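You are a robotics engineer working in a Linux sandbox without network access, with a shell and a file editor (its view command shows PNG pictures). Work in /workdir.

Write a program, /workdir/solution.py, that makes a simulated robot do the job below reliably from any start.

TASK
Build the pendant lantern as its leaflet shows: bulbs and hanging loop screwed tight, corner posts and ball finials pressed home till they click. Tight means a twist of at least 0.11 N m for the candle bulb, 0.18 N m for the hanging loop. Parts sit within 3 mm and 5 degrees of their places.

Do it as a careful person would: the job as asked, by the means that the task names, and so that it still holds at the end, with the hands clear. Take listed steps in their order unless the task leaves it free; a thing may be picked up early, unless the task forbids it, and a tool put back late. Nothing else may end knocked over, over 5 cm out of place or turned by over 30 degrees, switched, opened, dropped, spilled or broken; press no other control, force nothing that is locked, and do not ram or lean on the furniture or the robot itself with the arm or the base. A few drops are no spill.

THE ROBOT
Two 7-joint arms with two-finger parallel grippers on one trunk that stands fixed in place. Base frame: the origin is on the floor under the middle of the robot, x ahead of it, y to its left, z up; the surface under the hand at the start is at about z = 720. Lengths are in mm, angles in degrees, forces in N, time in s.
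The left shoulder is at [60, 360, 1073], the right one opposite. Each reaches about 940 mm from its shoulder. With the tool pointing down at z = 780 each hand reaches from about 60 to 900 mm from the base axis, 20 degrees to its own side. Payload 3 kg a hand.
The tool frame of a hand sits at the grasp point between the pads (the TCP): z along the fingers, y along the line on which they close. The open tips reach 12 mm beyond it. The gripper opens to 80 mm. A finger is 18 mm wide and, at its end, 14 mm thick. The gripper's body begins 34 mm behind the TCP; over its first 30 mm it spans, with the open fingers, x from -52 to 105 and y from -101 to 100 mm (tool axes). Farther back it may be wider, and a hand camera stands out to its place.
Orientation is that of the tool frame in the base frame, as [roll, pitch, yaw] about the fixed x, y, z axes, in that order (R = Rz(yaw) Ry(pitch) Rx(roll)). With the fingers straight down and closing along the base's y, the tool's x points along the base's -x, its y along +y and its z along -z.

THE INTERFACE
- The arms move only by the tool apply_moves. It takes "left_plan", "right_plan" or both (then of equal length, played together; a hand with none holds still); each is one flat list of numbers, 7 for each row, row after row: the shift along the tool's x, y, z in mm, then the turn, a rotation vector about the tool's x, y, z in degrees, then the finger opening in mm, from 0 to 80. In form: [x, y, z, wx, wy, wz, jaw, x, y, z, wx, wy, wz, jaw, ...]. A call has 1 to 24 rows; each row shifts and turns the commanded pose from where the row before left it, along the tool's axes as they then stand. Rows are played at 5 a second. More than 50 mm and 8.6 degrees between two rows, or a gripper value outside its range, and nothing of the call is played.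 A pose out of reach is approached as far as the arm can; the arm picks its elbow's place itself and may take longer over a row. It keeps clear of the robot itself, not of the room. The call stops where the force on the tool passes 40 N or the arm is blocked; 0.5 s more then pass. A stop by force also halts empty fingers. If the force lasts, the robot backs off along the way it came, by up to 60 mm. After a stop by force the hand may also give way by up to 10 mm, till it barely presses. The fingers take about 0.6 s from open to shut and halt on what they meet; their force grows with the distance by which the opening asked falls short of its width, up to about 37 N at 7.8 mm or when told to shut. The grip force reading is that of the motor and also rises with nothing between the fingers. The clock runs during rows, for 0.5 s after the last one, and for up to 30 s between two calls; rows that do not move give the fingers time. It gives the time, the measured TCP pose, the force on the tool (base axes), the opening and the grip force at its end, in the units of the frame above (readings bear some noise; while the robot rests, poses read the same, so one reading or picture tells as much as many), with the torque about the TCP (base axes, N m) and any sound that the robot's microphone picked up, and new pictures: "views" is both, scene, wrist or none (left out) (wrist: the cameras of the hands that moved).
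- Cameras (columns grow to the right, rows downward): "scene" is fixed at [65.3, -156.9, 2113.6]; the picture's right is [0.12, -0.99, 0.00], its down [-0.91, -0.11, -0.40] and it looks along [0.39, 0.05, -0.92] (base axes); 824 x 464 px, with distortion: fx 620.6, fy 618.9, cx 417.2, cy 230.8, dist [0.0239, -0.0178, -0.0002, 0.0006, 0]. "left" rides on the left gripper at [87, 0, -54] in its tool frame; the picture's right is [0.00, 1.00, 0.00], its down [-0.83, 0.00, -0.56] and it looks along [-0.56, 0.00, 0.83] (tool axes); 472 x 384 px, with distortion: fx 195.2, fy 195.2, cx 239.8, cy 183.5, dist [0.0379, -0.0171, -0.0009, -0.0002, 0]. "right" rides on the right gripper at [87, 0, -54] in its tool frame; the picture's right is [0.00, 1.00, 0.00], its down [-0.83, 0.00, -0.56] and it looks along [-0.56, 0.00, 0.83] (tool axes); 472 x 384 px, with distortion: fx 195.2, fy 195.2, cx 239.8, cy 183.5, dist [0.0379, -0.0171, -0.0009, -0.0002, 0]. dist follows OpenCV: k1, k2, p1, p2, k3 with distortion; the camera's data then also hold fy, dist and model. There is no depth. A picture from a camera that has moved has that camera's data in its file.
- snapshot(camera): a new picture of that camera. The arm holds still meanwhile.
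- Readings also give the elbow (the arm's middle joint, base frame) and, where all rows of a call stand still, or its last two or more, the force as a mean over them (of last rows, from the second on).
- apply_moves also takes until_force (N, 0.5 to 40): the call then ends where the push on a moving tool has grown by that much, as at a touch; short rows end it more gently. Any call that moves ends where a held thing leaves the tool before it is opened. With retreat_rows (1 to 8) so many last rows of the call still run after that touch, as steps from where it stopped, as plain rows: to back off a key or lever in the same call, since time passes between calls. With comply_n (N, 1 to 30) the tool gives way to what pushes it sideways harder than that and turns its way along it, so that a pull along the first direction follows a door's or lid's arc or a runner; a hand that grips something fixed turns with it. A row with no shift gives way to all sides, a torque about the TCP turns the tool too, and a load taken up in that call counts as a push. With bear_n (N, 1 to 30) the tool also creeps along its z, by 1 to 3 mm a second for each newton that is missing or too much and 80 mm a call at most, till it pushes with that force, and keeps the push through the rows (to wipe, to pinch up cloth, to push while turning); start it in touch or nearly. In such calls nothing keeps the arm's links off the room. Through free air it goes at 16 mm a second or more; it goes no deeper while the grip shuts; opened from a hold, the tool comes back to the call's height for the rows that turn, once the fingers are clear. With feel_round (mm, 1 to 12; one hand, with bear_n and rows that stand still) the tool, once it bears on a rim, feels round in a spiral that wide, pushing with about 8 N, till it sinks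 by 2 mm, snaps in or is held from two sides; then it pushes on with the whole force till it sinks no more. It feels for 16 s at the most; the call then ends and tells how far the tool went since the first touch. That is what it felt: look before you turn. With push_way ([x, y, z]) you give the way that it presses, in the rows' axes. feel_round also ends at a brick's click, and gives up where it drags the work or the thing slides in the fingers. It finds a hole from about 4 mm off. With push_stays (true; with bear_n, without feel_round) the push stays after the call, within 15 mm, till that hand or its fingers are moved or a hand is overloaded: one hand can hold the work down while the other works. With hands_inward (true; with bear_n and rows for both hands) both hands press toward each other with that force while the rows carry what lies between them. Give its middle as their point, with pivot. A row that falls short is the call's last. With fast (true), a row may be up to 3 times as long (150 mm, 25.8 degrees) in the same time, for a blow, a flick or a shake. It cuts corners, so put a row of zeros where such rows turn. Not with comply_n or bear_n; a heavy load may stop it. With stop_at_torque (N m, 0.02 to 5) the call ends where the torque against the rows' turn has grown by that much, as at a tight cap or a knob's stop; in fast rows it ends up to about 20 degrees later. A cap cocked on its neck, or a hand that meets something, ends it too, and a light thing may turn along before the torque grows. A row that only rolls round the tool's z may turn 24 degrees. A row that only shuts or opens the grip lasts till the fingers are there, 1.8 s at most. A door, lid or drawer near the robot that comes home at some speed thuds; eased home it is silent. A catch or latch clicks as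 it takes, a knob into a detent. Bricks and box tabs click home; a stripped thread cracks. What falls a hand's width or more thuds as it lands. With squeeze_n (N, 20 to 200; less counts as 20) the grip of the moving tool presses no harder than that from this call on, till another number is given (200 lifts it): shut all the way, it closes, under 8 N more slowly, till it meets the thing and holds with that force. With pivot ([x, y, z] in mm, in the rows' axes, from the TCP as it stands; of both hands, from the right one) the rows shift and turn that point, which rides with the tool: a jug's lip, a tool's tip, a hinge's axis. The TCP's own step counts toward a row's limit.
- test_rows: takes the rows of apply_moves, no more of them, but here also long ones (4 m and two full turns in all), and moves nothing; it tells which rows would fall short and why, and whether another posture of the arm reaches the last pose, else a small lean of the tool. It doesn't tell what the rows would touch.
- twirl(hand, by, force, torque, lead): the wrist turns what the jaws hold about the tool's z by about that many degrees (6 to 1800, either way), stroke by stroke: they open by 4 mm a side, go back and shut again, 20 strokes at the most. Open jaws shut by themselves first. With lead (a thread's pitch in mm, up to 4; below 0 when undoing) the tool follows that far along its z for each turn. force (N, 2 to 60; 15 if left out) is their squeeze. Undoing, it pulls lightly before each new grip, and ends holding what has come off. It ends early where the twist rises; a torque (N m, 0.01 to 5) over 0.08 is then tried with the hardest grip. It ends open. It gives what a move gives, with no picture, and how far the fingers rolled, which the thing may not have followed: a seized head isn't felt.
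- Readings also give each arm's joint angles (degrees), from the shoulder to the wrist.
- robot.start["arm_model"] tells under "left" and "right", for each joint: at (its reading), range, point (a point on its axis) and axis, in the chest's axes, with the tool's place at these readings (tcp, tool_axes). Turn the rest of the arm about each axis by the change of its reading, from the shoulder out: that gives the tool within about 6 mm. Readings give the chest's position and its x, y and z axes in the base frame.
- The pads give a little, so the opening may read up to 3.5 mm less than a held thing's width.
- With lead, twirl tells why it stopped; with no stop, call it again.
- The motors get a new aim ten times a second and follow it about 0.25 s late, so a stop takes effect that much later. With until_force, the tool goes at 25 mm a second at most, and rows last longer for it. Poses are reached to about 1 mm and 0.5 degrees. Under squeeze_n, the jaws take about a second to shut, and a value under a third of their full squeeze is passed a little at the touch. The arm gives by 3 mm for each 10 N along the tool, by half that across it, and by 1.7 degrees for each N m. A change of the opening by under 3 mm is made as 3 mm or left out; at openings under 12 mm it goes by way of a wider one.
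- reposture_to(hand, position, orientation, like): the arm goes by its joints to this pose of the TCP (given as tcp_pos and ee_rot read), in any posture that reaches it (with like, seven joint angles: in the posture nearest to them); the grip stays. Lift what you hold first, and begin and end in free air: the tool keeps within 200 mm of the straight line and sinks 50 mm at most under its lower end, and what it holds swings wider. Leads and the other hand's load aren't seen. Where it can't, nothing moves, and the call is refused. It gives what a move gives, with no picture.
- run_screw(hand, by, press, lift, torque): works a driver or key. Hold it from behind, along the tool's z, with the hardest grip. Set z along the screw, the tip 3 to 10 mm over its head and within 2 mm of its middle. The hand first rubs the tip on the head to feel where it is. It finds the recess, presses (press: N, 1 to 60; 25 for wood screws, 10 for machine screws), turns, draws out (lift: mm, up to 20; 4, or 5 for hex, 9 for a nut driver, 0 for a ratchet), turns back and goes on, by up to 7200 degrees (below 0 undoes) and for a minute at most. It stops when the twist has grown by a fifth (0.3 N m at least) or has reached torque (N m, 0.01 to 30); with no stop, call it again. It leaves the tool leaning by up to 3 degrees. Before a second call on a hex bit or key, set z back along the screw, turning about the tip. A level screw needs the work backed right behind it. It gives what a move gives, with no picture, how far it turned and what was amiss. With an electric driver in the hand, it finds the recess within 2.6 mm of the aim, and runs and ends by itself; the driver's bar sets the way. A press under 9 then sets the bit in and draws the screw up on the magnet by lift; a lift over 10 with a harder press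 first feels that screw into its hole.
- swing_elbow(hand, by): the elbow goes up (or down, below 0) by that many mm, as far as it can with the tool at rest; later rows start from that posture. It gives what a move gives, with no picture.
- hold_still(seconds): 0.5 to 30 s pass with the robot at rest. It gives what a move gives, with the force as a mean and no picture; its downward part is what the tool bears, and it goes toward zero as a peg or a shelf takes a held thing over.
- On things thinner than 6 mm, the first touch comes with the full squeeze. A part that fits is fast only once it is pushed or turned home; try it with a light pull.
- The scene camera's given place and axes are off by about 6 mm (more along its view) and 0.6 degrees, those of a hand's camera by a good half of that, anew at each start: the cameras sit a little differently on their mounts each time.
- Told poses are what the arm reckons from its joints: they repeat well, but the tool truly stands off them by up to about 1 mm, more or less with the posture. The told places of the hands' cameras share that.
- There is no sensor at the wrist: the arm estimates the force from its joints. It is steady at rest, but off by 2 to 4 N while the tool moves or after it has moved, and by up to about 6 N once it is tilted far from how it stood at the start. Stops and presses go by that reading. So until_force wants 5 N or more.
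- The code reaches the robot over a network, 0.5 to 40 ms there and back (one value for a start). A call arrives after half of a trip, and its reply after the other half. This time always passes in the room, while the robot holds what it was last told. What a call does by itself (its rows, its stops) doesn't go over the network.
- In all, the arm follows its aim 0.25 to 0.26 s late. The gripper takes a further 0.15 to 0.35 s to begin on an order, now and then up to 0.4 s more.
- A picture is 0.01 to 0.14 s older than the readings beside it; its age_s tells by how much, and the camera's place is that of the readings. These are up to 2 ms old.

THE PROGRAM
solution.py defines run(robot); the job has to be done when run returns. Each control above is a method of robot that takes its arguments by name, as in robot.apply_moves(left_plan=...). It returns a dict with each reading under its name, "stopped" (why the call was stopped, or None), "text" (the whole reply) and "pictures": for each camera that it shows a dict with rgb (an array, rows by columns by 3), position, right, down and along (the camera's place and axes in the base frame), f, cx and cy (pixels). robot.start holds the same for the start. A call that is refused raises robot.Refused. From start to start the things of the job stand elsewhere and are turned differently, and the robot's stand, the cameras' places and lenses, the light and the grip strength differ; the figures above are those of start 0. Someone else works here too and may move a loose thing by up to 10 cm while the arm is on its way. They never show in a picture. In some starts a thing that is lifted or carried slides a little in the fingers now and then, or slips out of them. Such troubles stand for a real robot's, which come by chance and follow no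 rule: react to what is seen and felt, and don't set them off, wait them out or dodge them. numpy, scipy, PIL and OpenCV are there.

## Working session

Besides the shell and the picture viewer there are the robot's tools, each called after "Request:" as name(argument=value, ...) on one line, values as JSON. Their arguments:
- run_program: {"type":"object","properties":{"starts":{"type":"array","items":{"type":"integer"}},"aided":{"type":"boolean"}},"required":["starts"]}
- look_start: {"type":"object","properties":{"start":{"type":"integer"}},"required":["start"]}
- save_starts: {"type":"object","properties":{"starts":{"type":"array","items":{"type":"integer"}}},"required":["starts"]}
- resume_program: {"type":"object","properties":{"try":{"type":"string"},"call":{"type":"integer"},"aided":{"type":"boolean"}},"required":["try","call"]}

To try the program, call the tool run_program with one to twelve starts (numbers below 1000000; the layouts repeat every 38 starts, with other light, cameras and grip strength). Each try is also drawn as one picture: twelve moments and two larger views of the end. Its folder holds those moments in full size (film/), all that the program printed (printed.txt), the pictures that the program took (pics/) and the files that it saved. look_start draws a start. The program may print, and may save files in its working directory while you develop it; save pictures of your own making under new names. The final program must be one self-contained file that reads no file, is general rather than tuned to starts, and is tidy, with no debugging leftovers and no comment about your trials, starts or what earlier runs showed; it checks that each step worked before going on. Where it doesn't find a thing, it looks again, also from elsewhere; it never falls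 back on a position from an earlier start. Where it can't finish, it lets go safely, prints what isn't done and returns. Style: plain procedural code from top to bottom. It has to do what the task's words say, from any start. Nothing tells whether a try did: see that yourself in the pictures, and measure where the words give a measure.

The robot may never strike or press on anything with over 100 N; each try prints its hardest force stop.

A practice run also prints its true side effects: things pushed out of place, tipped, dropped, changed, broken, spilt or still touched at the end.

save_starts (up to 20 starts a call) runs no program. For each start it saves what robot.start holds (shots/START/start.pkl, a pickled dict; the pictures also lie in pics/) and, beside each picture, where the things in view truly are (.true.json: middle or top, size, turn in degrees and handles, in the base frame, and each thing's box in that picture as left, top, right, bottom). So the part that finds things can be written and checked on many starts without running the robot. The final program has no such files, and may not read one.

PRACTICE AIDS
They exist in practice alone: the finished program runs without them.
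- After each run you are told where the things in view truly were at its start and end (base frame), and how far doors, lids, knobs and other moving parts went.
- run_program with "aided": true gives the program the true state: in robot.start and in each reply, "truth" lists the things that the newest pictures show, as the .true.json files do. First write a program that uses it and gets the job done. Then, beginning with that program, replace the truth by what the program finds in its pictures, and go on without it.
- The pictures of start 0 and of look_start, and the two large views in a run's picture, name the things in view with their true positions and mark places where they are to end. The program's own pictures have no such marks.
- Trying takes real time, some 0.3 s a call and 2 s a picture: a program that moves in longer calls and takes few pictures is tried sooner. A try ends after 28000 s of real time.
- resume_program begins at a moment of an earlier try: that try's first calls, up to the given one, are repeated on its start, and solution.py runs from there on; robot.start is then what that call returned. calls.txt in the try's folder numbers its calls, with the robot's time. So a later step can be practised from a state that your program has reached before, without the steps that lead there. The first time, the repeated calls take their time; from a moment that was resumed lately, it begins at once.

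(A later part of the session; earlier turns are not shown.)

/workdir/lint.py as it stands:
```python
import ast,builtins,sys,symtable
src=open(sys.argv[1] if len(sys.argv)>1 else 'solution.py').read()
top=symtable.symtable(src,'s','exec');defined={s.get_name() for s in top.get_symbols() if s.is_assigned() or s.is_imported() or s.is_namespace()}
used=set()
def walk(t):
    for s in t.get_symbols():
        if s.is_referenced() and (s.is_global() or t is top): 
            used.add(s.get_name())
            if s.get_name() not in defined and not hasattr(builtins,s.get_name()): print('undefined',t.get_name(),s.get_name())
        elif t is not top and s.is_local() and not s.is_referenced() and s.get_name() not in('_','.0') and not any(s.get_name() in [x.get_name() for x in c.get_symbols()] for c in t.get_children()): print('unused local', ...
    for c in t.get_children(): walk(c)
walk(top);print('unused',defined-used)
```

View /workdir/v/a.png

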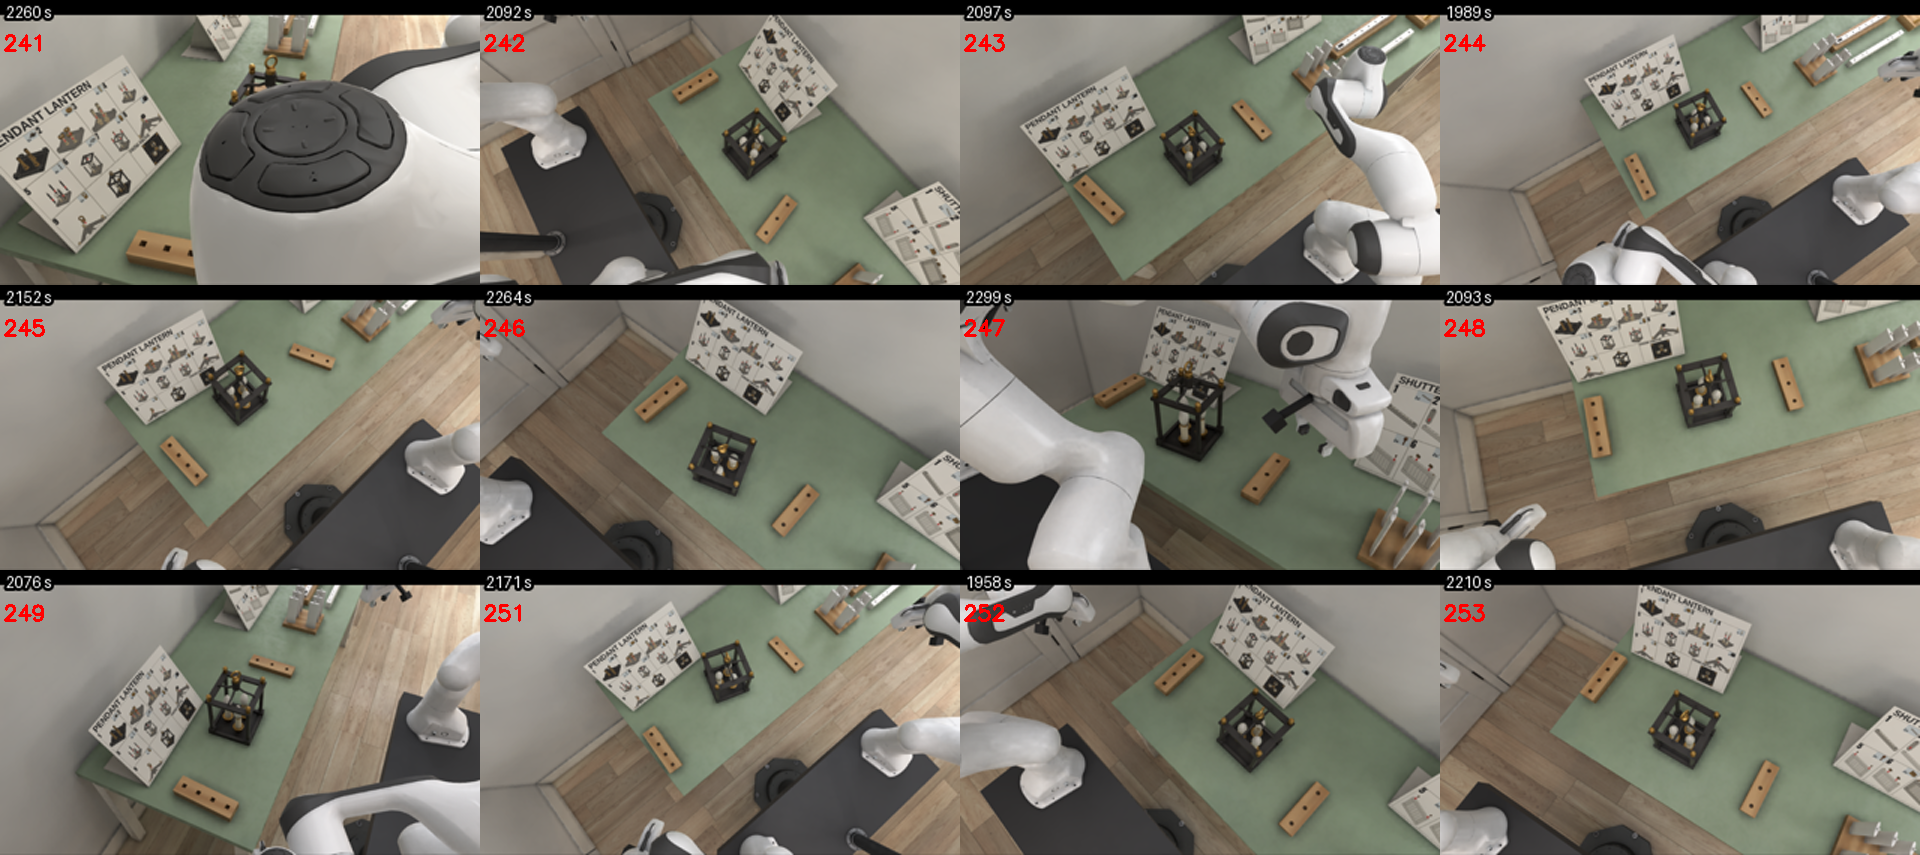

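```bash
cd /workdir && cat final.py && python3 final.py && wc solution.py && grep -n "note(\|checkpoint\|pickle\|open(\|truth\|traceback\|desc(" solution.py; python3 lint.py | grep -v "unused local"; awk '{print length}' solution.py | sort -n | tail -3; grep -n "#" solution.py | grep -v "# ----" | cut -c1-200; sed -n 1,72p solution.py
```

```text
import glob,re
text=''.join(open(f).read() for f in sorted(glob.glob('/workdir/src/s*.py')))
text=''.join(l for l in text.splitlines(True) if not re.match(r"\s*(note|checkpoint)\(",l))
for a,b in (('def build(unsure=True):','def build():'),('setbacks, cleared = 0, None','setbacks, cleared, unsure = 0, None, True')):
    assert text.count(a)==1; text=text.replace(a,b)
text=re.sub(r'\n{4,}','\n\n\n',text)
open('/workdir/solution.py','w').write(text)
compile(text,'solution.py','exec')
  2220  13977 108298 solution.py
unused {'core', 'run', 'skin'}
126
127
130
258:EYES = {}  # each hand camera's pose in its tool frame
259:TINTS = {}  # the table's hue in each hand camera
479:LINK = {"clicked": False}  # the robot, its latest readings, and whether the part in work has clicked
480:ARMS = {hand: {} for hand in HANDS}  # each arm's model, commanded pose and opening, and what it holds
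586:    low = low + (0, 0, 0, 28, 0, 0, 0)  # the elbow is straight well before its stop
683:THINGS = []  # everything of the kit: kind, pose, and seat (its pose on the base) once it is built in
684:ROOM = {"edges": np.zeros((1, 3)), "clutter": np.zeros((0, 3))}  # the table's edges, and whatever else stands on it
690:SURVEY_Z = TABLE_Z + 320.0  # a hand at this height clears everything on the table
926:# The height of its foot and its tilt, for each part that can lie on its side.
930:ANY_WAY = [4, 4, 4, 12, 12, 12]  # the leeway of a thing that does not rest flat
1134:    for height in np.arange(4, 290, cell):  # a leaflet leans back; the rest is as high as the views allow
1322:# The leaflet's steps. Heights are those of a part's foot over the table: where it meets what takes it,
1323:# how low the hand brings it, and where it ends. It is gripped so far up its axis, standing and lying.
1335:# How the tool may lean from the axis of a standing and of a lying part, and what that costs.
1338:# Where a lying part can be gripped by its end faces: so far up its axis, and so far over it.
1340:HARD = 25.0  # a cost at which a hand has hardly any room
1390:    square = [(cost, tool) for cost, tool in tools if not 0.6 < abs(tool[:3, 1] @ pose[:3, 2]) < 0.9]  # on flanks or end faces
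1416:        bent_back = np.maximum(5 - joints[:, 5], 0).reshape(2, -1).max(0)  # the wrist may swing round on its way there
1598:# For each thread: its pitch, the twist to reach, the room wanted for a stroke, and the turn that is made in plain
1599:# strokes. These open wide on their way back, which a twirl does not, and so they don't drag the loop's flat ring.
1632:    if not best_views(kind, thing["pose"], [view], others, 1):  # hidden from here; the grip will tell
1635:    if agree < 0.5 and not on_base(pose):  # it may lean on a neighbour
1767:        if -reading(hand, "force")[2] > weight + 9:  # the part holds fast, and what took it comes up with it
1955:FAILED = []  # the hands and tool poses at which a carry of the present step has ended in a setback
"""Build the pendant lantern in the order of its leaflet.

Lengths are in mm, angles in degrees, forces in N. A pose is a 4 x 4 matrix. A part's own
frame has its origin in the middle of its foot and z up along its axis, as it sits when built.
"""
import itertools

import cv2
import numpy as np
from scipy import ndimage
from scipy.spatial import ConvexHull, cKDTree
from scipy.spatial.transform import Rotation

HANDS = ("right", "left")
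TABLE_Z = 720.0
UP = np.array([0.0, 0.0, 1.0])


# ---------------------------------------------------------------- poses

def unit(v):
    v = np.asarray(v, float)
    return v / np.maximum(np.linalg.norm(v, axis=-1, keepdims=True), 1e-9)


def shift(x=0.0, y=0.0, z=0.0):
    pose = np.eye(4)
    pose[:3, 3] = x, y, z
    return pose


def turn(x=0.0, y=0.0, z=0.0):
    """The pose that turns by this rotation vector."""
    pose = np.eye(4)
    pose[:3, :3] = cv2.Rodrigues(np.radians([x, y, z]))[0]
    return pose


def inverse(pose):
    back = np.eye(4)
    back[:3, :3] = pose[:3, :3].T
    back[:3, 3] = -pose[:3, :3].T @ pose[:3, 3]
    return back


def carry(pose, points):
    return np.asarray(points, float) @ pose[:3, :3].T + pose[:3, 3]


def turn_between(a, b):
    """The rotation vector from pose a to pose b, in the axes of a."""
    return Rotation.from_matrix(a[:3, :3].T @ b[:3, :3]).as_rotvec(degrees=True)


def angle(u, v):
    return float(np.degrees(np.arccos(np.clip(unit(u) @ unit(v), -1, 1))))


def heading(v):
    return float(np.degrees(np.arctan2(v[1], v[0])))


def wrap(degrees):
    return (degrees + 180.0) % 360.0 - 180.0


def apart(a, b):
    return float(np.linalg.norm(a[:3, 3] - b[:3, 3]))


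# ---------------------------------------------------------------- shapes
```

```bash
cd /workdir && cat src/s5_arm.py
```

```text
# ---------------------------------------------------------------- the arms

LINK = {"clicked": False}  # the robot, its latest readings, and whether the part in work has clicked
ARMS = {hand: {} for hand in HANDS}  # each arm's model, commanded pose and opening, and what it holds


class Setback(Exception):
    """A step did not come off."""


def connect(robot):
    LINK.update(robot=robot, readings=robot.start)
    chest = shift(*robot.start["chest position"])
    chest[:3, :3] = np.transpose(robot.start["chest axes"])
    for hand in HANDS:
        model = robot.start["arm_model"][hand]
        tool = shift(*model["tcp"])
        tool[:3, :3] = Rotation.from_matrix(np.transpose(model["tool_axes"])).as_matrix()
        ARMS[hand].update(at=np.array(model["at"]), range=np.array(model["range"]), tool=chest @ tool,
                          points=carry(chest, model["point"]), axes=unit(model["axis"]) @ chest[:3, :3].T,
                          aim=tool_pose(hand), rests=0, jaw=80.0, load=None)


def other_hand(hand):
    return HANDS[hand == HANDS[0]]


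def reading(hand, name):
    return np.array(LINK["readings"][f"{hand}_{name}"], float)


def tool_pose(hand):
    pose = shift(*reading(hand, "tcp_pos"))
    pose[:3, :3] = Rotation.from_euler("xyz", reading(hand, "ee_rot"), degrees=True).as_matrix()
    return pose


def holds(hand):
    return reading(hand, "grip_width") > 2


def command(name, **arguments):
    try:
        LINK["readings"] = getattr(LINK["robot"], name)(**arguments)
    except LINK["robot"].Refused as refusal:
        raise Setback(f"{name} was refused: {refusal}") from refusal
    LINK["clicked"] |= any(sound in str(LINK["readings"].get("heard")) for sound in ("snap", "click"))
    return LINK["readings"]


def hand_pose(place, yaw, lean=0.0, roll=0.0):
    """A tool pose. With no lean it points down and its camera looks toward yaw; lean raises the camera."""
    return shift(*place) @ turn(z=yaw) @ turn(x=roll) @ turn(y=lean + 180.0)


def hand_angles(hand, pose):
    """A tool pose's yaw, lean and roll, the yaw on the turn that suits the wrist."""
    across, along = pose[:3, 1], pose[:3, 2]
    middle = easy_yaw(hand, pose[:3, 3])
    yaw = middle + wrap(heading(across) - 90 - middle)
    roll = np.degrees(np.arcsin(np.clip(across[2], -1, 1)))
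    along = along @ (turn(z=yaw) @ turn(x=roll))[:3, :3]
    return np.array([yaw, np.degrees(np.arctan2(-along[0], -along[2])), roll])


def bearing(hand, place):
    return heading(np.asarray(place)[:2] - ARMS[hand]["points"][0, :2])


def stretch(hand, place):
    return float(np.linalg.norm(np.asarray(place)[:2] - ARMS[hand]["points"][0, :2]))


def easy_yaw(hand, place):
    """The yaw at which the last joint is in the middle of its range."""
    return bearing(hand, place) - ARMS[hand]["axes"][0, 2] * ARMS[hand]["range"][6].mean()


def arm_frames(hand, joints):
    """For rows of joint angles: the tool poses and each joint's point and axis."""
    arm = ARMS[hand]
    frames = np.tile(np.eye(4), (len(joints), 1, 1))
    points, axes = [], []
    for point, axis, change in zip(arm["points"], arm["axes"], np.radians(joints - arm["at"]).T):
        points.append(frames[:, :3, :3] @ point + frames[:, :3, 3])
        axes.append(frames[:, :3, :3] @ axis)
        cross = np.cross(np.eye(3), axis)
        step = np.tile(np.eye(4), (len(joints), 1, 1))
        step[:, :3, :3] += np.sin(change)[:, None, None] * cross + (1 - np.cos(change))[:, None, None] * (cross @ cross)
        step[:, :3, 3] = point - step[:, :3, :3] @ point
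        frames = frames @ step
    return frames @ arm["tool"], np.stack(points, 1), np.stack(axes, 1)


def stepped(hand, joints, poses, wish=0.0):
    """Rows of joint angles moved toward tool poses by the least motion, as the robot does it."""
    tools, points, axes = arm_frames(hand, joints)
    twist = Rotation.from_matrix(poses[:, :3, :3] @ tools[:, :3, :3].transpose(0, 2, 1)).as_rotvec()
    error = np.hstack([(poses[:, :3, 3] - tools[:, :3, 3]) / 300, twist])
    effect = np.concatenate([np.cross(axes, tools[:, None, :3, 3] - points) / 300, axes], axis=2)
    left = error - np.einsum("nij,ni->nj", effect, np.radians(wish + 0 * joints))
    weights = np.linalg.solve(effect.transpose(0, 2, 1) @ effect + 0.0005 * np.eye(6), left[..., None])
    step = wish + np.degrees(effect @ weights)[..., 0]
    return joints + step / np.maximum(np.abs(step).max(1, keepdims=True) / 20, 1)


def spare_turn(hand, joints, poses):
    """How far each row of joint angles stays from the limits; below zero where it misses its pose."""
    low, high = ARMS[hand]["range"].T
    low = low + (0, 0, 0, 28, 0, 0, 0)  # the elbow is straight well before its stop
    spare = np.minimum(joints - low, high - joints).min(1)
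    miss = np.linalg.norm((arm_frames(hand, joints)[0] - poses)[:, :3] * (100, 100, 100, 1), axis=(1, 2))
    return np.where(miss < 1.5, np.minimum(spare, 85 - np.abs(joints[:, 2])), -1.0)


def postures(hand, poses):
    """The joint angles at these tool poses, when the arm comes from above with its elbow up."""
    poses, side = np.array(poses), ARMS[hand]["axes"][0, 2]
    starts, joints = [], []
    for pose in poses:
        yaw, way = hand_angles(hand, pose)[0], bearing(hand, pose[:3, 3])
        inward = turn(z=way)[:3, 0] * min(650 - stretch(hand, pose[:3, 3]), 0)
        starts.append(hand_pose(pose[:3, 3] + inward + 60 * UP, yaw))
        joints.append([side * way, 25, 0, 120, 0, 35, side * (way - yaw)])
    starts, joints = np.array(starts), np.array(joints)
    for _ in range(8):
        joints = stepped(hand, joints, starts, -joints * (0, 0, 1, 0, 0, 0, 0))
    turns = Rotation.from_matrix(starts[:, :3, :3].transpose(0, 2, 1) @ poses[:, :3, :3]).as_rotvec()
    for share in np.minimum(np.arange(1, 25) / 20, 1):
        between = starts + share * (poses - starts)
        between[:, :3, :3] = starts[:, :3, :3] @ Rotation.from_rotvec(share * turns).as_matrix()
        joints = stepped(hand, joints, between)
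    return joints


def follow(hand, joints, poses):
    """The joint angles that the arm goes through along these poses."""
    rows = [np.array(joints, float)[None]]
    for pose in poses:
        rows.append(stepped(hand, stepped(hand, rows[-1], pose[None]), pose[None]))
    return np.vstack(rows[1:])


def blend(a, b, share):
    pose = a @ turn(*(turn_between(a, b) * share))
    pose[:3, 3] += (b[:3, 3] - a[:3, 3]) * share
    return pose


def play(hand, poses, **options):
    """Play one row to each pose. Gives why it stopped, or None."""
    arm = ARMS[hand]
    for first in range(0, len(poses), 24):
        rows = []
        for pose in poses[first:first + 24]:
            rows += [*carry(inverse(arm["aim"]), pose[:3, 3]), *turn_between(arm["aim"], pose), arm["jaw"]]
            arm["aim"] = pose
        stopped = command("apply_moves", **{f"{hand}_plan": [float(v) for v in rows]}, **options)["stopped"]
        if stopped and "left the tool" in stopped:
            command("hold_still", seconds=1.0)
        actual = tool_pose(hand)
        astray = apart(arm["aim"], actual) > 8 or np.linalg.norm(turn_between(arm["aim"], actual)) > 3
        if stopped or astray:
            arm.update(aim=actual, rests=0)
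        if arm["load"] and arm["jaw"] == 0 and not holds(hand):
            raise Setback(f"the {arm['load']['kind']} slipped out of the fingers")
        if stopped or astray and first + 24 < len(poses):
            return stopped or f"the {hand} hand fell short"
    return None


def line(a, b, speed):
    """The poses of the rows from a to b, at so many mm a row."""
    count = max(apart(a, b) / speed, np.linalg.norm(turn_between(a, b)) / min(8.0, speed), 1)
    return [blend(a, b, share) for share in np.linspace(0, 1, int(np.ceil(count)) + 1)[1:]]


def settle(hand):
    """Come to rest in free air, and learn from the reading where the commanded pose lies."""
    arm = ARMS[hand]
    play(hand, [arm["aim"]])
    arm["rests"] = min(arm["rests"] + 1, 4)
    arm["aim"] = blend(arm["aim"], tool_pose(hand), 1 / arm["rests"])


def move(hand, pose, speed=15.0):
    """A straight move through free air."""
    stopped = play(hand, line(ARMS[hand]["aim"], pose, speed))
    if stopped:
        raise Setback(stopped)


def set_jaws(hand, opening, squeeze=200):
    ARMS[hand]["jaw"] = float(np.clip(opening, 0, 80))
    play(hand, [ARMS[hand]["aim"]] * 4, squeeze_n=squeeze)
    return float(reading(hand, "grip_width"))


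def look(hand):
    settle(hand)
    picture = LINK["robot"].snapshot(camera=hand)["pictures"][hand]
    return make_view(picture, hand, tool_pose(hand), float(reading(hand, "grip_width")))
```

```bash
cd /workdir && cp solution.py final_056.py && md5sum solution.py
```

```text
51dad74d858033b69f55091fac68718c  solution.py
```

Request:
run_program(starts=[255,256,273,295,296,297,298,299,300,301,302,303])

```text
start 255: the program ran to its end; ended at 2192 s after 924 calls; force stops 0; side effects: none; picture: runs/056_start255/film.png
truly, at the start (base frame, mm): lantern base middle [715.0, 27.0, 765.0], turned -180.0 degrees; drip cup middle [512.0, 104.0, 726.0], turned 86.0 degrees; candle sleeve middle [576.0, -33.0, 747.0], turned 14.0 degrees; drip cup middle [439.0, -240.0, 726.0], turned 163.0 degrees; candle sleeve middle [519.0, -253.0, 747.0], turned -145.0 degrees; drip cup middle [435.0, 113.0, 726.0], turned 48.0 degrees; candle sleeve middle [453.0, 13.0, 747.0], turned 88.0 degrees; lantern roof middle [655.0, 215.0, 756.0], turned -90.0 degrees; crown collar middle [525.0, -154.0, 726.0], turned -64.0 degrees; candle bulb middle [716.0, -186.0, 736.0], turned 94.0 degrees; candle bulb middle [611.0, -145.0, 736.0], turned -57.0 degrees; candle bulb middle [482.0, -223.0, 736.0], turned 19.0 degrees; corner post middle [512.0, 358.0, 825.0], turned -90.0 degrees; ball finial middle [541.0, 220.0, 729.0], turned 25.0 degrees; corner post middle [568.0, 358.0, 825.0], turned -90.0 degrees; ball finial middle [471.0, 239.0, 729.0], turned -71.0 degrees
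truly, at the end (base frame, mm): lantern base middle [715.0, 27.0, 765.0], turned -179.0 degrees; drip cup middle [683.0, 45.0, 748.0], turned 69.0 degrees; candle sleeve middle [747.0, 45.0, 781.0], turned 14.0 degrees; drip cup middle [746.0, 45.0, 748.0], turned 164.0 degrees; drip cup middle [715.0, -10.0, 748.0], turned 48.0 degrees; candle sleeve middle [716.0, -11.0, 781.0], turned 91.0 degrees; lantern roof middle [715.0, 27.0, 939.0], turned -90.0 degrees; crown collar middle [715.0, 26.0, 961.0], turned -63.0 degrees; candle bulb middle [716.0, -10.0, 837.0], turned -63.0 degrees; candle bulb middle [683.0, 45.0, 837.0], turned 175.0 degrees; candle bulb middle [747.0, 45.0, 837.0], turned -9.0 degrees; ball finial middle [787.0, 100.0, 928.0], turned 75.0 degrees; ball finial middle [643.0, -47.0, 928.0], turned -100.0 degrees; corner post middle [787.0, 100.0, 826.0], turned -89.0 degrees; ball finial middle [641.0, 99.0, 928.0], turned 140.0 degrees; corner post middle [789.0, -45.0, 826.0], turned 91.0 degrees
Setback: a cup is no longer where it was.
Setback: the cup slipped out of the fingers.
The lantern is built.

start 256: the program ran to its end; ended at 2713 s after 1223 calls; force stops 0; side effects: none; picture: runs/056_start256/film.png
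truly, at the start (base frame, mm): lantern base middle [626.0, -9.0, 765.0], turned -86.0 degrees; drip cup middle [488.0, 54.0, 726.0], turned -108.0 degrees; candle sleeve middle [751.0, -104.0, 747.0], turned -141.0 degrees; drip cup middle [813.0, -148.0, 726.0], turned 147.0 degrees; candle sleeve middle [478.0, -21.0, 747.0], turned 72.0 degrees; drip cup middle [545.0, -246.0, 726.0], turned 82.0 degrees; candle sleeve middle [649.0, -397.0, 747.0], turned -95.0 degrees; lantern roof middle [664.0, 214.0, 756.0], turned -68.0 degrees; crown collar middle [625.0, -178.0, 726.0], turned 56.0 degrees; candle bulb middle [702.0, -401.0, 736.0], turned 96.0 degrees; candle bulb middle [429.0, -159.0, 736.0], turned 26.0 degrees; candle bulb middle [770.0, 7.0, 736.0], turned 24.0 degrees; corner post middle [521.0, 370.0, 825.0], turned -90.0 degrees; ball finial middle [441.0, 281.0, 729.0], turned 27.0 degrees; corner post middle [577.0, 370.0, 825.0], turned -90.0 degrees; ball finial middle [433.0, 167.0, 729.0], turned 19.0 degrees
truly, at the end (base frame, mm): lantern base middle [625.0, -11.0, 765.0], turned -85.0 degrees; drip cup middle [610.0, -44.0, 748.0], turned -103.0 degrees; candle sleeve middle [610.0, -44.0, 781.0], turned -135.0 degrees; drip cup middle [605.0, 20.0, 748.0], turned 122.0 degrees; candle sleeve middle [663.0, -7.0, 781.0], turned 63.0 degrees; drip cup middle [662.0, -8.0, 748.0], turned 86.0 degrees; lantern roof middle [625.0, -11.0, 939.0], turned -86.0 degrees; crown collar middle [626.0, -10.0, 961.0], turned 60.0 degrees; candle bulb middle [604.0, 20.0, 837.0], turned 138.0 degrees; candle bulb middle [662.0, -8.0, 837.0], turned -57.0 degrees; candle bulb middle [610.0, -44.0, 837.0], turned 166.0 degrees; corner post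 middle [547.0, 56.0, 826.0], turned -85.0 degrees; ball finial middle [692.0, 68.0, 928.0], turned 71.0 degrees; corner post middle [559.0, -89.0, 826.0], turned -85.0 degrees; ball finial middle [704.0, -77.0, 928.0], turned -99.0 degrees; corner post middle [692.0, 68.0, 826.0], turned -86.0 degrees
Setback: the bulb slipped out of the fingers.
Setback: the post slid in the fingers.
Setback: the finial slipped out of the fingers.
Setback: it took a push to get at a finial.
Setback: it took a push to get at a finial.
Setback: the finial slipped out of the fingers.
Setback: the finial slipped out of the fingers.
The lantern is built.

start 273: the program ran to its end; ended at 2067 s after 827 calls; force stops 0; side effects: none; picture: runs/056_start273/film.png
truly, at the start (base frame, mm): lantern base middle [680.0, -81.0, 765.0], turned -92.0 degrees; drip cup middle [545.0, -8.0, 726.0], turned -22.0 degrees; candle sleeve middle [679.0, -237.0, 747.0], turned 24.0 degrees; drip cup middle [792.0, -242.0, 726.0], turned 81.0 degrees; candle sleeve middle [527.0, -81.0, 747.0], turned -148.0 degrees; drip cup middle [709.0, -463.0, 726.0], turned -157.0 degrees; candle sleeve middle [496.0, -140.0, 747.0], turned 1.0 degrees; lantern roof middle [716.0, 162.0, 756.0], turned -87.0 degrees; crown collar middle [809.0, -77.0, 726.0], turned 19.0 degrees; candle bulb middle [624.0, -370.0, 736.0], turned -38.0 degrees; candle bulb middle [563.0, -235.0, 736.0], turned -145.0 degrees; candle bulb middle [902.0, -370.0, 736.0], turned -99.0 degrees; corner post middle [605.0, 321.0, 825.0], turned -93.0 degrees; ball finial middle [585.0, 157.0, 729.0], turned 22.0 degrees; corner post middle [661.0, 318.0, 825.0], turned -93.0 degrees; ball finial middle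 [507.0, 101.0, 729.0], turned -77.0 degrees
truly, at the end (base frame, mm): lantern base middle [679.0, -81.0, 765.0], turned -92.0 degrees; drip cup middle [663.0, -48.0, 748.0], turned -24.0 degrees; candle sleeve middle [716.0, -83.0, 781.0], turned 22.0 degrees; drip cup middle [659.0, -112.0, 748.0], turned 79.0 degrees; candle sleeve middle [659.0, -113.0, 781.0], turned -151.0 degrees; drip cup middle [717.0, -83.0, 748.0], turned -160.0 degrees; candle sleeve middle [662.0, -49.0, 781.0], turned 0.0 degrees; lantern roof middle [679.0, -81.0, 939.0], turned -93.0 degrees; crown collar middle [679.0, -80.0, 961.0], turned 105.0 degrees; candle bulb middle [660.0, -112.0, 837.0], turned -68.0 degrees; candle bulb middle [716.0, -82.0, 837.0], turned -67.0 degrees; candle bulb middle [662.0, -48.0, 837.0], turned 158.0 degrees; corner post middle [755.0, -11.0, 826.0], turned -92.0 degrees; ball finial middle [755.0, -11.0, 928.0], turned 63.0 degrees; corner post middle [750.0, -156.0, 826.0], turned 178.0 degrees; ball finial middle [750.0, -156.0, 928.0], turned -103.0 degrees
The lantern is built.

start 295: the program ran to its end; ended at 2503 s after 1076 calls; force stops 0; side effects: none; picture: runs/056_start295/film.png
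truly, at the start (base frame, mm): lantern base middle [733.0, -85.0, 765.0], turned -94.0 degrees; drip cup middle [681.0, -233.0, 726.0], turned 160.0 degrees; candle sleeve middle [592.0, -142.0, 747.0], turned -158.0 degrees; drip cup middle [899.0, -205.0, 726.0], turned -26.0 degrees; candle sleeve middle [589.0, -39.0, 747.0], turned -112.0 degrees; drip cup middle [808.0, -294.0, 726.0], turned -114.0 degrees; candle sleeve middle [531.0, -422.0, 747.0], turned 79.0 degrees; lantern roof middle [790.0, 126.0, 756.0], turned -95.0 degrees; crown collar middle [586.0, 48.0, 726.0], turned -117.0 degrees; candle bulb middle [909.0, -338.0, 736.0], turned -49.0 degrees; candle bulb middle [884.0, -123.0, 736.0], turned 37.0 degrees; candle bulb middle [587.0, -464.0, 736.0], turned -86.0 degrees; corner post middle [607.0, 303.0, 825.0], turned -84.0 degrees; ball finial middle [647.0, 149.0, 729.0], turned 71.0 degrees; corner post middle [663.0, 309.0, 825.0], turned -84.0 degrees; ball finial middle [623.0, 196.0, 729.0], turned -1.0 degrees
truly, at the end (base frame, mm): lantern base middle [733.0, -85.0, 765.0], turned -94.0 degrees; drip cup middle [770.0, -88.0, 748.0], turned 156.0 degrees; candle sleeve middle [711.0, -116.0, 781.0], turned -147.0 degrees; drip cup middle [716.0, -51.0, 748.0], turned -74.0 degrees; candle sleeve middle [770.0, -88.0, 781.0], turned -116.0 degrees; drip cup middle [712.0, -115.0, 748.0], turned -133.0 degrees; candle sleeve middle [717.0, -52.0, 781.0], turned 72.0 degrees; lantern roof middle [733.0, -85.0, 939.0], turned -95.0 degrees; crown collar middle [734.0, -84.0, 961.0], turned -123.0 degrees; candle bulb middle [717.0, -52.0, 837.0], turned 156.0 degrees; candle bulb middle [712.0, -115.0, 837.0], turned 171.0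 degrees; candle bulb middle [770.0, -88.0, 837.0], turned -69.0 degrees; corner post middle [800.0, -163.0, 826.0], turned -94.0 degrees; ball finial middle [655.0, -152.0, 928.0], turned 122.0 degrees; corner post middle [811.0, -17.0, 826.0], turned -94.0 degrees; ball finial middle [811.0, -17.0, 928.0], turned 85.0 degrees
Setback: it took a push to get at a bulb.
Setback: the finial slipped out of the fingers.
Setback: the finial slipped out of the fingers.
Setback: the finial slipped out of the fingers.
The lantern is built.

start 296: the program ran to its end; ended at 3231 s after 1359 calls; force stops 0; side effects: none; picture: runs/056_start296/film.png
truly, at the start (base frame, mm): lantern base middle [480.0, -142.0, 765.0], turned -97.0 degrees; drip cup middle [291.0, -203.0, 726.0], turned -44.0 degrees; candle sleeve middle [541.0, -558.0, 747.0], turned 82.0 degrees; drip cup middle [611.0, -327.0, 726.0], turned 67.0 degrees; candle sleeve middle [647.0, -227.0, 747.0], turned 57.0 degrees; drip cup middle [672.0, -451.0, 726.0], turned -171.0 degrees; candle sleeve middle [673.0, -350.0, 747.0], turned 141.0 degrees; lantern roof middle [505.0, 65.0, 756.0], turned -90.0 degrees; crown collar middle [790.0, -352.0, 726.0], turned 157.0 degrees; candle bulb middle [335.0, -290.0, 736.0], turned -75.0 degrees; candle bulb middle [308.0, -412.0, 736.0], turned -131.0 degrees; candle bulb middle [267.0, -316.0, 736.0], turned 66.0 degrees; corner post middle [394.0, 200.0, 825.0], turned -88.0 degrees; ball finial middle [327.0, 202.0, 729.0], turned -22.0 degrees; corner post middle [450.0, 202.0, 825.0], turned -88.0 degrees; ball finial middle [352.0, -88.0, 729.0], turned 46.0 degrees
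truly, at the end (base frame, mm): lantern base middle [479.0, -141.0, 765.0], turned -97.0 degrees; drip cup middle [457.0, -170.0, 748.0], turned -108.0 degrees; candle sleeve middle [457.0, -170.0, 781.0], turned 87.0 degrees; drip cup middle [465.0, -107.0, 748.0], turned 68.0 degrees; candle sleeve middle [465.0, -107.0, 781.0], turned 65.0 degrees; drip cup middle [516.0, -146.0, 748.0], turned -178.0 degrees; candle sleeve middle [515.0, -146.0, 781.0], turned 149.0 degrees; lantern roof middle [479.0, -141.0, 939.0], turned -98.0 degrees; crown collar middle [479.0, -141.0, 961.0], turned 149.0 degrees; candle bulb middle [516.0, -146.0, 837.0], turned 93.0 degrees; candle bulb middle [457.0, -171.0, 837.0], turned -59.0 degrees; candle bulb middle [465.0, -107.0, 837.0], turned 91.0 degrees; corner post middle [543.0, -222.0, 826.0], turned -97.0 degrees; ball finial middle [398.0, -204.0, 928.0], turned -97.0 degrees; corner post middle [561.0, -78.0, 826.0], turned -97.0 degrees; ball finial middle [416.0, -60.0, 928.0], turned -73.0 degrees
Setback: the cup slipped out of the fingers.
Setback: a collar is no longer where it was.
Setback: a collar is no longer where it was.
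Setback: the post slid in the fingers.
Setback: there is no clear way for the left hand.
Setback: there is no clear way for the left hand.
Setback: there is no clear way for the left hand.
Setback: there is no clear way for the left hand.
Setback: the finial slipped out of the fingers.
The lantern is built.

start 297: the program ran to its end; ended at 2252 s after 873 calls; force stops 0; side effects: none; picture: runs/056_start297/film.png
truly, at the start (base frame, mm): lantern base middle [645.0, 74.0, 765.0], turned 3.0 degrees; drip cup middle [809.0, -145.0, 726.0], turned 119.0 degrees; candle sleeve middle [766.0, 25.0, 747.0], turned -57.0 degrees; drip cup middle [609.0, -61.0, 726.0], turned 38.0 degrees; candle sleeve middle [591.0, -144.0, 747.0], turned 65.0 degrees; drip cup middle [496.0, -236.0, 726.0], turned -88.0 degrees; candle sleeve middle [877.0, -87.0, 747.0], turned 44.0 degrees; lantern roof middle [687.0, 276.0, 756.0], turned 90.0 degrees; crown collar middle [864.0, -254.0, 726.0], turned -57.0 degrees; candle bulb middle [772.0, -19.0, 736.0], turned 156.0 degrees; candle bulb middle [841.0, -309.0, 736.0], turned -38.0 degrees; candle bulb middle [774.0, -86.0, 736.0], turned 0.0 degrees; corner post middle [571.0, 420.0, 825.0], turned -90.0 degrees; ball finial middle [504.0, 393.0, 729.0], turned 93.0 degrees; corner post middle [627.0, 420.0, 825.0], turned -90.0 degrees; ball finial middle [770.0, 95.0, 729.0], turned 137.0 degrees
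truly, at the end (base frame, mm): lantern base middle [645.0, 74.0, 765.0], turned 3.0 degrees; drip cup middle [614.0, 54.0, 748.0], turned 138.0 degrees; candle sleeve middle [644.0, 111.0, 781.0], turned -8.0 degrees; drip cup middle [643.0, 110.0, 748.0], turned 41.0 degrees; candle sleeve middle [678.0, 57.0, 781.0], turned 69.0 degrees; drip cup middle [677.0, 57.0, 748.0], turned -84.0 degrees; candle sleeve middle [614.0, 55.0, 781.0], turned 16.0 degrees; lantern roof middle [645.0, 74.0, 939.0], turned 93.0 degrees; crown collar middle [645.0, 74.0, 961.0], turned -54.0 degrees; candle bulb middle [643.0, 111.0, 837.0], turned 177.0 degrees; candle bulb middle [614.0, 54.0, 837.0], turned -168.0 degrees; candle bulb middle [678.0, 57.0, 837.0], turned -60.0 degrees; corner post middle [568.0, 143.0, 826.0], turned -87.0 degrees; ball finial middle [576.0, -3.0, 928.0], turned 176.0 degrees; corner post middle [576.0, -3.0, 826.0], turned 3.0 degrees; ball finial middle [722.0, 5.0, 928.0], turned -81.0 degrees
The lantern is built.

start 298: the program ran to its end; ended at 2489 s after 1023 calls; force stops 0; side effects: none; picture: runs/056_start298/film.png
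truly, at the start (base frame, mm): lantern base middle [607.0, -6.0, 765.0], turned -94.0 degrees; drip cup middle [798.0, -77.0, 726.0], turned -168.0 degrees; candle sleeve middle [435.0, -188.0, 747.0], turned -31.0 degrees; drip cup middle [464.0, -283.0, 726.0], turned -17.0 degrees; candle sleeve middle [432.0, -101.0, 747.0], turned 168.0 degrees; drip cup middle [695.0, -182.0, 726.0], turned 176.0 degrees; candle sleeve middle [821.0, -157.0, 747.0], turned -14.0 degrees; lantern roof middle [619.0, 213.0, 756.0], turned 19.0 degrees; crown collar middle [912.0, -172.0, 726.0], turned -144.0 degrees; candle bulb middle [661.0, -217.0, 736.0], turned 105.0 degrees; candle bulb middle [554.0, -388.0, 736.0], turned 109.0 degrees; candle bulb middle [538.0, -171.0, 736.0], turned 99.0 degrees; corner post middle [521.0, 370.0, 825.0], turned -90.0 degrees; ball finial middle [459.0, 13.0, 729.0], turned 45.0 degrees; corner post middle [577.0, 370.0, 825.0], turned -90.0 degrees; ball finial middle [579.0, 432.0, 729.0], turned -106.0 degrees
truly, at the end (base frame, mm): lantern base middle [606.0, -6.0, 765.0], turned -94.0 degrees; drip cup middle [590.0, 28.0, 748.0], turned -172.0 degrees; candle sleeve middle [586.0, -36.0, 781.0], turned -36.0 degrees; drip cup middle [586.0, -37.0, 748.0], turned -21.0 degrees; candle sleeve middle [644.0, -9.0, 781.0], turned 178.0 degrees; drip cup middle [644.0, -9.0, 748.0], turned -173.0 degrees; candle sleeve middle [591.0, 27.0, 781.0], turned -19.0 degrees; lantern roof middle [606.0, -6.0, 939.0], turned -5.0 degrees; crown collar middle [606.0, -7.0, 961.0], turned -150.0 degrees; candle bulb middle [643.0, -9.0, 837.0], turned -40.0 degrees; candle bulb middle [590.0, 27.0, 837.0], turned 154.0 degrees;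 candle bulb middle [586.0, -37.0, 837.0], turned -114.0 degrees; corner post middle [539.0, 72.0, 826.0], turned -94.0 degrees; ball finial middle [539.0, 72.0, 928.0], turned 125.0 degrees; corner post middle [528.0, -73.0, 826.0], turned -94.0 degrees; ball finial middle [685.0, 61.0, 928.0], turned 54.0 degrees
Setback: a collar is no longer where it was.
Setback: the post does not sit right.
The lantern is built.

start 299: the program ran to its end; ended at 2015 s after 843 calls; force stops 0; side effects: none; picture: runs/056_start299/film.png
truly, at the start (base frame, mm): lantern base middle [682.0, -9.0, 765.0], turned -75.0 degrees; drip cup middle [610.0, -236.0, 726.0], turned 174.0 degrees; candle sleeve middle [537.0, -394.0, 747.0], turned 17.0 degrees; drip cup middle [838.0, -87.0, 726.0], turned -154.0 degrees; candle sleeve middle [754.0, -185.0, 747.0], turned -2.0 degrees; drip cup middle [467.0, 55.0, 726.0], turned 171.0 degrees; candle sleeve middle [523.0, -13.0, 747.0], turned 173.0 degrees; lantern roof middle [689.0, 220.0, 756.0], turned -87.0 degrees; crown collar middle [472.0, -227.0, 726.0], turned -75.0 degrees; candle bulb middle [549.0, -165.0, 736.0], turned 20.0 degrees; candle bulb middle [777.0, -280.0, 736.0], turned 65.0 degrees; candle bulb middle [644.0, -164.0, 735.0], turned 130.0 degrees; corner post middle [517.0, 395.0, 825.0], turned -100.0 degrees; ball finial middle [518.0, -77.0, 729.0], turned 16.0 degrees; corner post middle [572.0, 386.0, 825.0], turned -100.0 degrees; ball finial middle [541.0, 65.0, 729.0], turned 123.0 degrees
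truly, at the end (base frame, mm): lantern base middle [680.0, -10.0, 765.0], turned -75.0 degrees; drip cup middle [716.0, 0.0, 748.0], turned 174.0 degrees; candle sleeve middle [655.0, 16.0, 781.0], turned 15.0 degrees; drip cup middle [654.0, 17.0, 748.0], turned 176.0 degrees; candle sleeve middle [671.0, -46.0, 781.0], turned -1.0 degrees; drip cup middle [671.0, -45.0, 748.0], turned 171.0 degrees; candle sleeve middle [716.0, 0.0, 781.0], turned 173.0 degrees; lantern roof middle [680.0, -10.0, 939.0], turned -76.0 degrees; crown collar middle [680.0, -10.0, 961.0], turned -76.0 degrees; candle bulb middle [671.0, -46.0, 837.0], turned -126.0 degrees; candle bulb middle [716.0, 0.0, 837.0], turned -50.0 degrees; candle bulb middle [654.0, 16.0, 837.0], turned -48.0 degrees; corner post middle [591.0, 42.0, 826.0], turned -75.0 degrees; ball finial middle [591.0, 42.0, 928.0], turned 104.0 degrees; corner post middle [732.0, 79.0, 826.0], turned -75.0 degrees; ball finial middle [732.0, 79.0, 928.0], turned 65.0 degrees
The lantern is built.

start 300: the program ran to its end; ended at 2366 s after 1019 calls; force stops 0; side effects: none; picture: runs/056_start300/film.png
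truly, at the start (base frame, mm): lantern base middle [611.0, -71.0, 765.0], turned 0.0 degrees; drip cup middle [568.0, -227.0, 726.0], turned 18.0 degrees; candle sleeve middle [730.0, -261.0, 747.0], turned -100.0 degrees; drip cup middle [685.0, -202.0, 726.0], turned -179.0 degrees; candle sleeve middle [941.0, -235.0, 747.0], turned -143.0 degrees; drip cup middle [507.0, -496.0, 726.0], turned 111.0 degrees; candle sleeve middle [505.0, -299.0, 747.0], turned 139.0 degrees; lantern roof middle [701.0, 133.0, 756.0], turned 100.0 degrees; crown collar middle [742.0, -31.0, 726.0], turned 119.0 degrees; candle bulb middle [474.0, -387.0, 736.0], turned 20.0 degrees; candle bulb middle [629.0, -460.0, 736.0], turned -159.0 degrees; candle bulb middle [455.0, -195.0, 736.0], turned 106.0 degrees; corner post middle [573.0, 326.0, 825.0], turned -80.0 degrees; ball finial middle [484.0, -124.0, 729.0], turned 101.0 degrees; corner post middle [629.0, 336.0, 825.0], turned -80.0 degrees; ball finial middle [487.0, 130.0, 729.0], turned 83.0 degrees
truly, at the end (base frame, mm): lantern base middle [611.0, -70.0, 765.0], turned 0.0 degrees; drip cup middle [611.0, -34.0, 748.0], turned 18.0 degrees; candle sleeve middle [642.0, -89.0, 781.0], turned -100.0 degrees; drip cup middle [579.0, -90.0, 748.0], turned -149.0 degrees; candle sleeve middle [611.0, -34.0, 781.0], turned 157.0 degrees; drip cup middle [643.0, -89.0, 748.0], turned 111.0 degrees; candle sleeve middle [579.0, -89.0, 781.0], turned 139.0 degrees; lantern roof middle [611.0, -70.0, 939.0], turned 89.0 degrees; crown collar middle [611.0, -70.0, 961.0], turned 29.0 degrees; candle bulb middle [611.0, -33.0, 837.0], turned 144.0 degrees; candle bulb middle [643.0, -89.0, 837.0], turned -63.0 degrees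; candle bulb middle [579.0, -89.0, 837.0], turned -136.0 degrees; corner post middle [684.0, -143.0, 826.0], turned -90.0 degrees; ball finial middle [538.0, 3.0, 928.0], turned 59.0 degrees; corner post middle [538.0, 3.0, 826.0], turned -90.0 degrees; ball finial middle [684.0, 3.0, 928.0], turned 65.0 degrees
The lantern is built.

start 301: the program ran to its end; ended at 2223 s after 889 calls; force stops 0; side effects: none; picture: runs/056_start301/film.png
truly, at the start (base frame, mm): lantern base middle [589.0, -139.0, 765.0], turned -99.0 degrees; drip cup middle [782.0, -139.0, 726.0], turned 93.0 degrees; candle sleeve middle [443.0, -500.0, 747.0], turned -93.0 degrees; drip cup middle [446.0, -268.0, 726.0], turned 101.0 degrees; candle sleeve middle [669.0, -338.0, 747.0], turned 108.0 degrees; drip cup middle [749.0, -524.0, 726.0], turned -76.0 degrees; candle sleeve middle [455.0, -202.0, 747.0], turned 87.0 degrees; lantern roof middle [623.0, 106.0, 756.0], turned -86.0 degrees; crown collar middle [850.0, -176.0, 726.0], turned -56.0 degrees; candle bulb middle [524.0, -300.0, 736.0], turned 9.0 degrees; candle bulb middle [741.0, -191.0, 735.0], turned -109.0 degrees; candle bulb middle [786.0, -402.0, 736.0], turned 179.0 degrees; corner post middle [570.0, 275.0, 825.0], turned -88.0 degrees; ball finial middle [506.0, 142.0, 729.0], turned 26.0 degrees; corner post middle [626.0, 277.0, 825.0], turned -88.0 degrees; ball finial middle [430.0, 250.0, 729.0], turned -101.0 degrees
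truly, at the end (base frame, mm): lantern base middle [589.0, -140.0, 765.0], turned -98.0 degrees; drip cup middle [566.0, -169.0, 748.0], turned 101.0 degrees; candle sleeve middle [575.0, -106.0, 781.0], turned -87.0 degrees; drip cup middle [577.0, -106.0, 748.0], turned 110.0 degrees; candle sleeve middle [626.0, -146.0, 781.0], turned 114.0 degrees; drip cup middle [625.0, -146.0, 748.0], turned -84.0 degrees; candle sleeve middle [567.0, -169.0, 781.0], turned 3.0 degrees; lantern roof middle [589.0, -140.0, 939.0], turned -99.0 degrees; crown collar middle [589.0, -140.0, 961.0], turned 41.0 degrees; candle bulb middle [576.0, -106.0, 837.0], turned -179.0 degrees; candle bulb middle [626.0, -145.0, 837.0], turned 64.0 degrees; candle bulb middle [567.0, -169.0, 837.0], turned -164.0 degrees; corner post middle [651.0, -223.0, 826.0], turned -8.0 degrees; ball finial middle [651.0, -223.0, 928.0], turned -107.0 degrees; corner post middle [507.0, -202.0, 826.0], turned -98.0 degrees; ball finial middle [507.0, -202.0, 928.0], turned 174.0 degrees
Setback: the finial slipped out of the fingers.
The lantern is built.

start 302: the program ran to its end; ended at 2488 s after 1078 calls; force stops 0; side effects: none; picture: runs/056_start302/film.png
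truly, at the start (base frame, mm): lantern base middle [586.0, -208.0, 765.0], turned -174.0 degrees; drip cup middle [910.0, -535.0, 726.0], turned -166.0 degrees; candle sleeve middle [527.0, -552.0, 747.0], turned -77.0 degrees; drip cup middle [745.0, -361.0, 726.0], turned 157.0 degrees; candle sleeve middle [823.0, -524.0, 747.0], turned -77.0 degrees; drip cup middle [610.0, -355.0, 726.0], turned 107.0 degrees; candle sleeve middle [669.0, -358.0, 747.0], turned 15.0 degrees; lantern roof middle [688.0, 41.0, 756.0], turned -74.0 degrees; crown collar middle [760.0, -296.0, 726.0], turned -92.0 degrees; candle bulb middle [780.0, -238.0, 736.0], turned 163.0 degrees; candle bulb middle [816.0, -404.0, 736.0], turned -54.0 degrees; candle bulb middle [825.0, -296.0, 736.0], turned -80.0 degrees; corner post middle [584.0, 231.0, 825.0], turned -89.0 degrees; ball finial middle [777.0, -135.0, 729.0], turned 117.0 degrees; corner post middle [640.0, 231.0, 825.0], turned -89.0 degrees; ball finial middle [543.0, -65.0, 729.0], turned -149.0 degrees
truly, at the end (base frame, mm): lantern base middle [586.0, -207.0, 765.0], turned -173.0 degrees; drip cup middle [552.0, -193.0, 748.0], turned 141.0 degrees; candle sleeve middle [615.0, -185.0, 781.0], turned -84.0 degrees; drip cup middle [591.0, -243.0, 748.0], turned 148.0 degrees; candle sleeve middle [553.0, -192.0, 781.0], turned -83.0 degrees; drip cup middle [616.0, -184.0, 748.0], turned 97.0 degrees; candle sleeve middle [590.0, -243.0, 781.0], turned 6.0 degrees; lantern roof middle [586.0, -207.0, 939.0], turned -84.0 degrees; crown collar middle [586.0, -207.0, 961.0], turned -86.0 degrees; candle bulb middle [590.0, -244.0, 837.0], turned -88.0 degrees; candle bulb middle [616.0, -185.0, 837.0],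 turned 122.0 degrees; candle bulb middle [552.0, -192.0, 837.0], turned 166.0 degrees; corner post middle [667.0, -271.0, 826.0], turned -173.0 degrees; ball finial middle [505.0, -143.0, 928.0], turned 107.0 degrees; corner post middle [522.0, -288.0, 826.0], turned -83.0 degrees; ball finial middle [650.0, -126.0, 928.0], turned 72.0 degrees
Setback: the cup slipped out of the fingers.
Setback: the sleeve slipped out of the fingers.
Setback: the post slipped out of the fingers.
Setback: the post slipped out of the fingers.
The lantern is built.

start 303: the program ran to its end; ended at 2137 s after 906 calls; force stops 0; side effects: none; picture: runs/056_start303/film.png
truly, at the start (base frame, mm): lantern base middle [501.0, -59.0, 765.0], turned -103.0 degrees; drip cup middle [280.0, -166.0, 726.0], turned -63.0 degrees; candle sleeve middle [394.0, -242.0, 747.0], turned -48.0 degrees; drip cup middle [551.0, -252.0, 726.0], turned -79.0 degrees; candle sleeve middle [376.0, 73.0, 747.0], turned -83.0 degrees; drip cup middle [467.0, -447.0, 726.0], turned 152.0 degrees; candle sleeve middle [361.0, -146.0, 747.0], turned 36.0 degrees; lantern roof middle [505.0, 165.0, 756.0], turned -90.0 degrees; crown collar middle [714.0, -88.0, 726.0], turned -79.0 degrees; candle bulb middle [567.0, -440.0, 736.0], turned 63.0 degrees; candle bulb middle [600.0, -170.0, 736.0], turned -125.0 degrees; candle bulb middle [505.0, -273.0, 736.0], turned -4.0 degrees; corner post middle [424.0, 300.0, 825.0], turned -87.0 degrees; ball finial middle [641.0, 123.0, 729.0], turned -82.0 degrees; corner post middle [479.0, 303.0, 825.0], turned -87.0 degrees; ball finial middle [646.0, 6.0, 729.0], turned 180.0 degrees
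truly, at the end (base frame, mm): lantern base middle [501.0, -59.0, 765.0], turned -104.0 degrees; drip cup middle [537.0, -69.0, 748.0], turned -62.0 degrees; candle sleeve middle [475.0, -86.0, 781.0], turned -46.0 degrees; drip cup middle [476.0, -86.0, 748.0], turned -78.0 degrees; candle sleeve middle [491.0, -24.0, 781.0], turned -82.0 degrees; drip cup middle [491.0, -24.0, 748.0], turned 153.0 degrees; candle sleeve middle [537.0, -68.0, 781.0], turned 37.0 degrees; lantern roof middle [501.0, -59.0, 939.0], turned -104.0 degrees; crown collar middle [501.0, -59.0, 961.0], turned -48.0 degrees; candle bulb middle [537.0, -68.0, 837.0], turned -49.0 degrees; candle bulb middle [475.0, -86.0, 837.0], turned 177.0 degrees; candle bulb middle [490.0, -24.0, 837.0], turned 86.0 degrees; corner post middle [589.0, -6.0, 826.0], turned -104.0 degrees; ball finial middle [589.0, -6.0, 928.0], turned 59.0 degrees; corner post middle [447.0, 29.0, 826.0], turned -104.0 degrees; ball finial middle [447.0, 29.0, 928.0], turned 127.0 degrees
Setback: a finial is no longer where it was.
The lantern is built.
```

```bash
cd /workdir && cat ends.py; python3 ends.py 56; ls runs/056_start296 | head; tail -3 runs/056_start296/calls.txt | cut -c1-300
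```

```text
import cv2,glob,sys,numpy as np
I=[]
for d in sorted(glob.glob('runs/%03d_*'%int(sys.argv[1]))):
    P=sorted(glob.glob(d+'/pics/*.png'),key=lambda p:int(p.split('/')[-1].split('_')[0]))
    im=cv2.resize(cv2.imread(P[-1]),(400,325));cv2.putText(im,d.split('start')[1],(3,20),0,.7,(0,0,255),2);I.append(im)
I+=[0*I[0]]*(-len(I)%4)
cv2.imwrite('v/a.png',np.vstack([np.hstack(I[i:i+4]) for i in range(0,len(I),4)]))
calls.txt
film
film.png
pics
printed.txt
solution.py
1357 3226.6 s apply_moves
1358 3230.0 s apply_moves
1359 3231.3 s apply_moves
```

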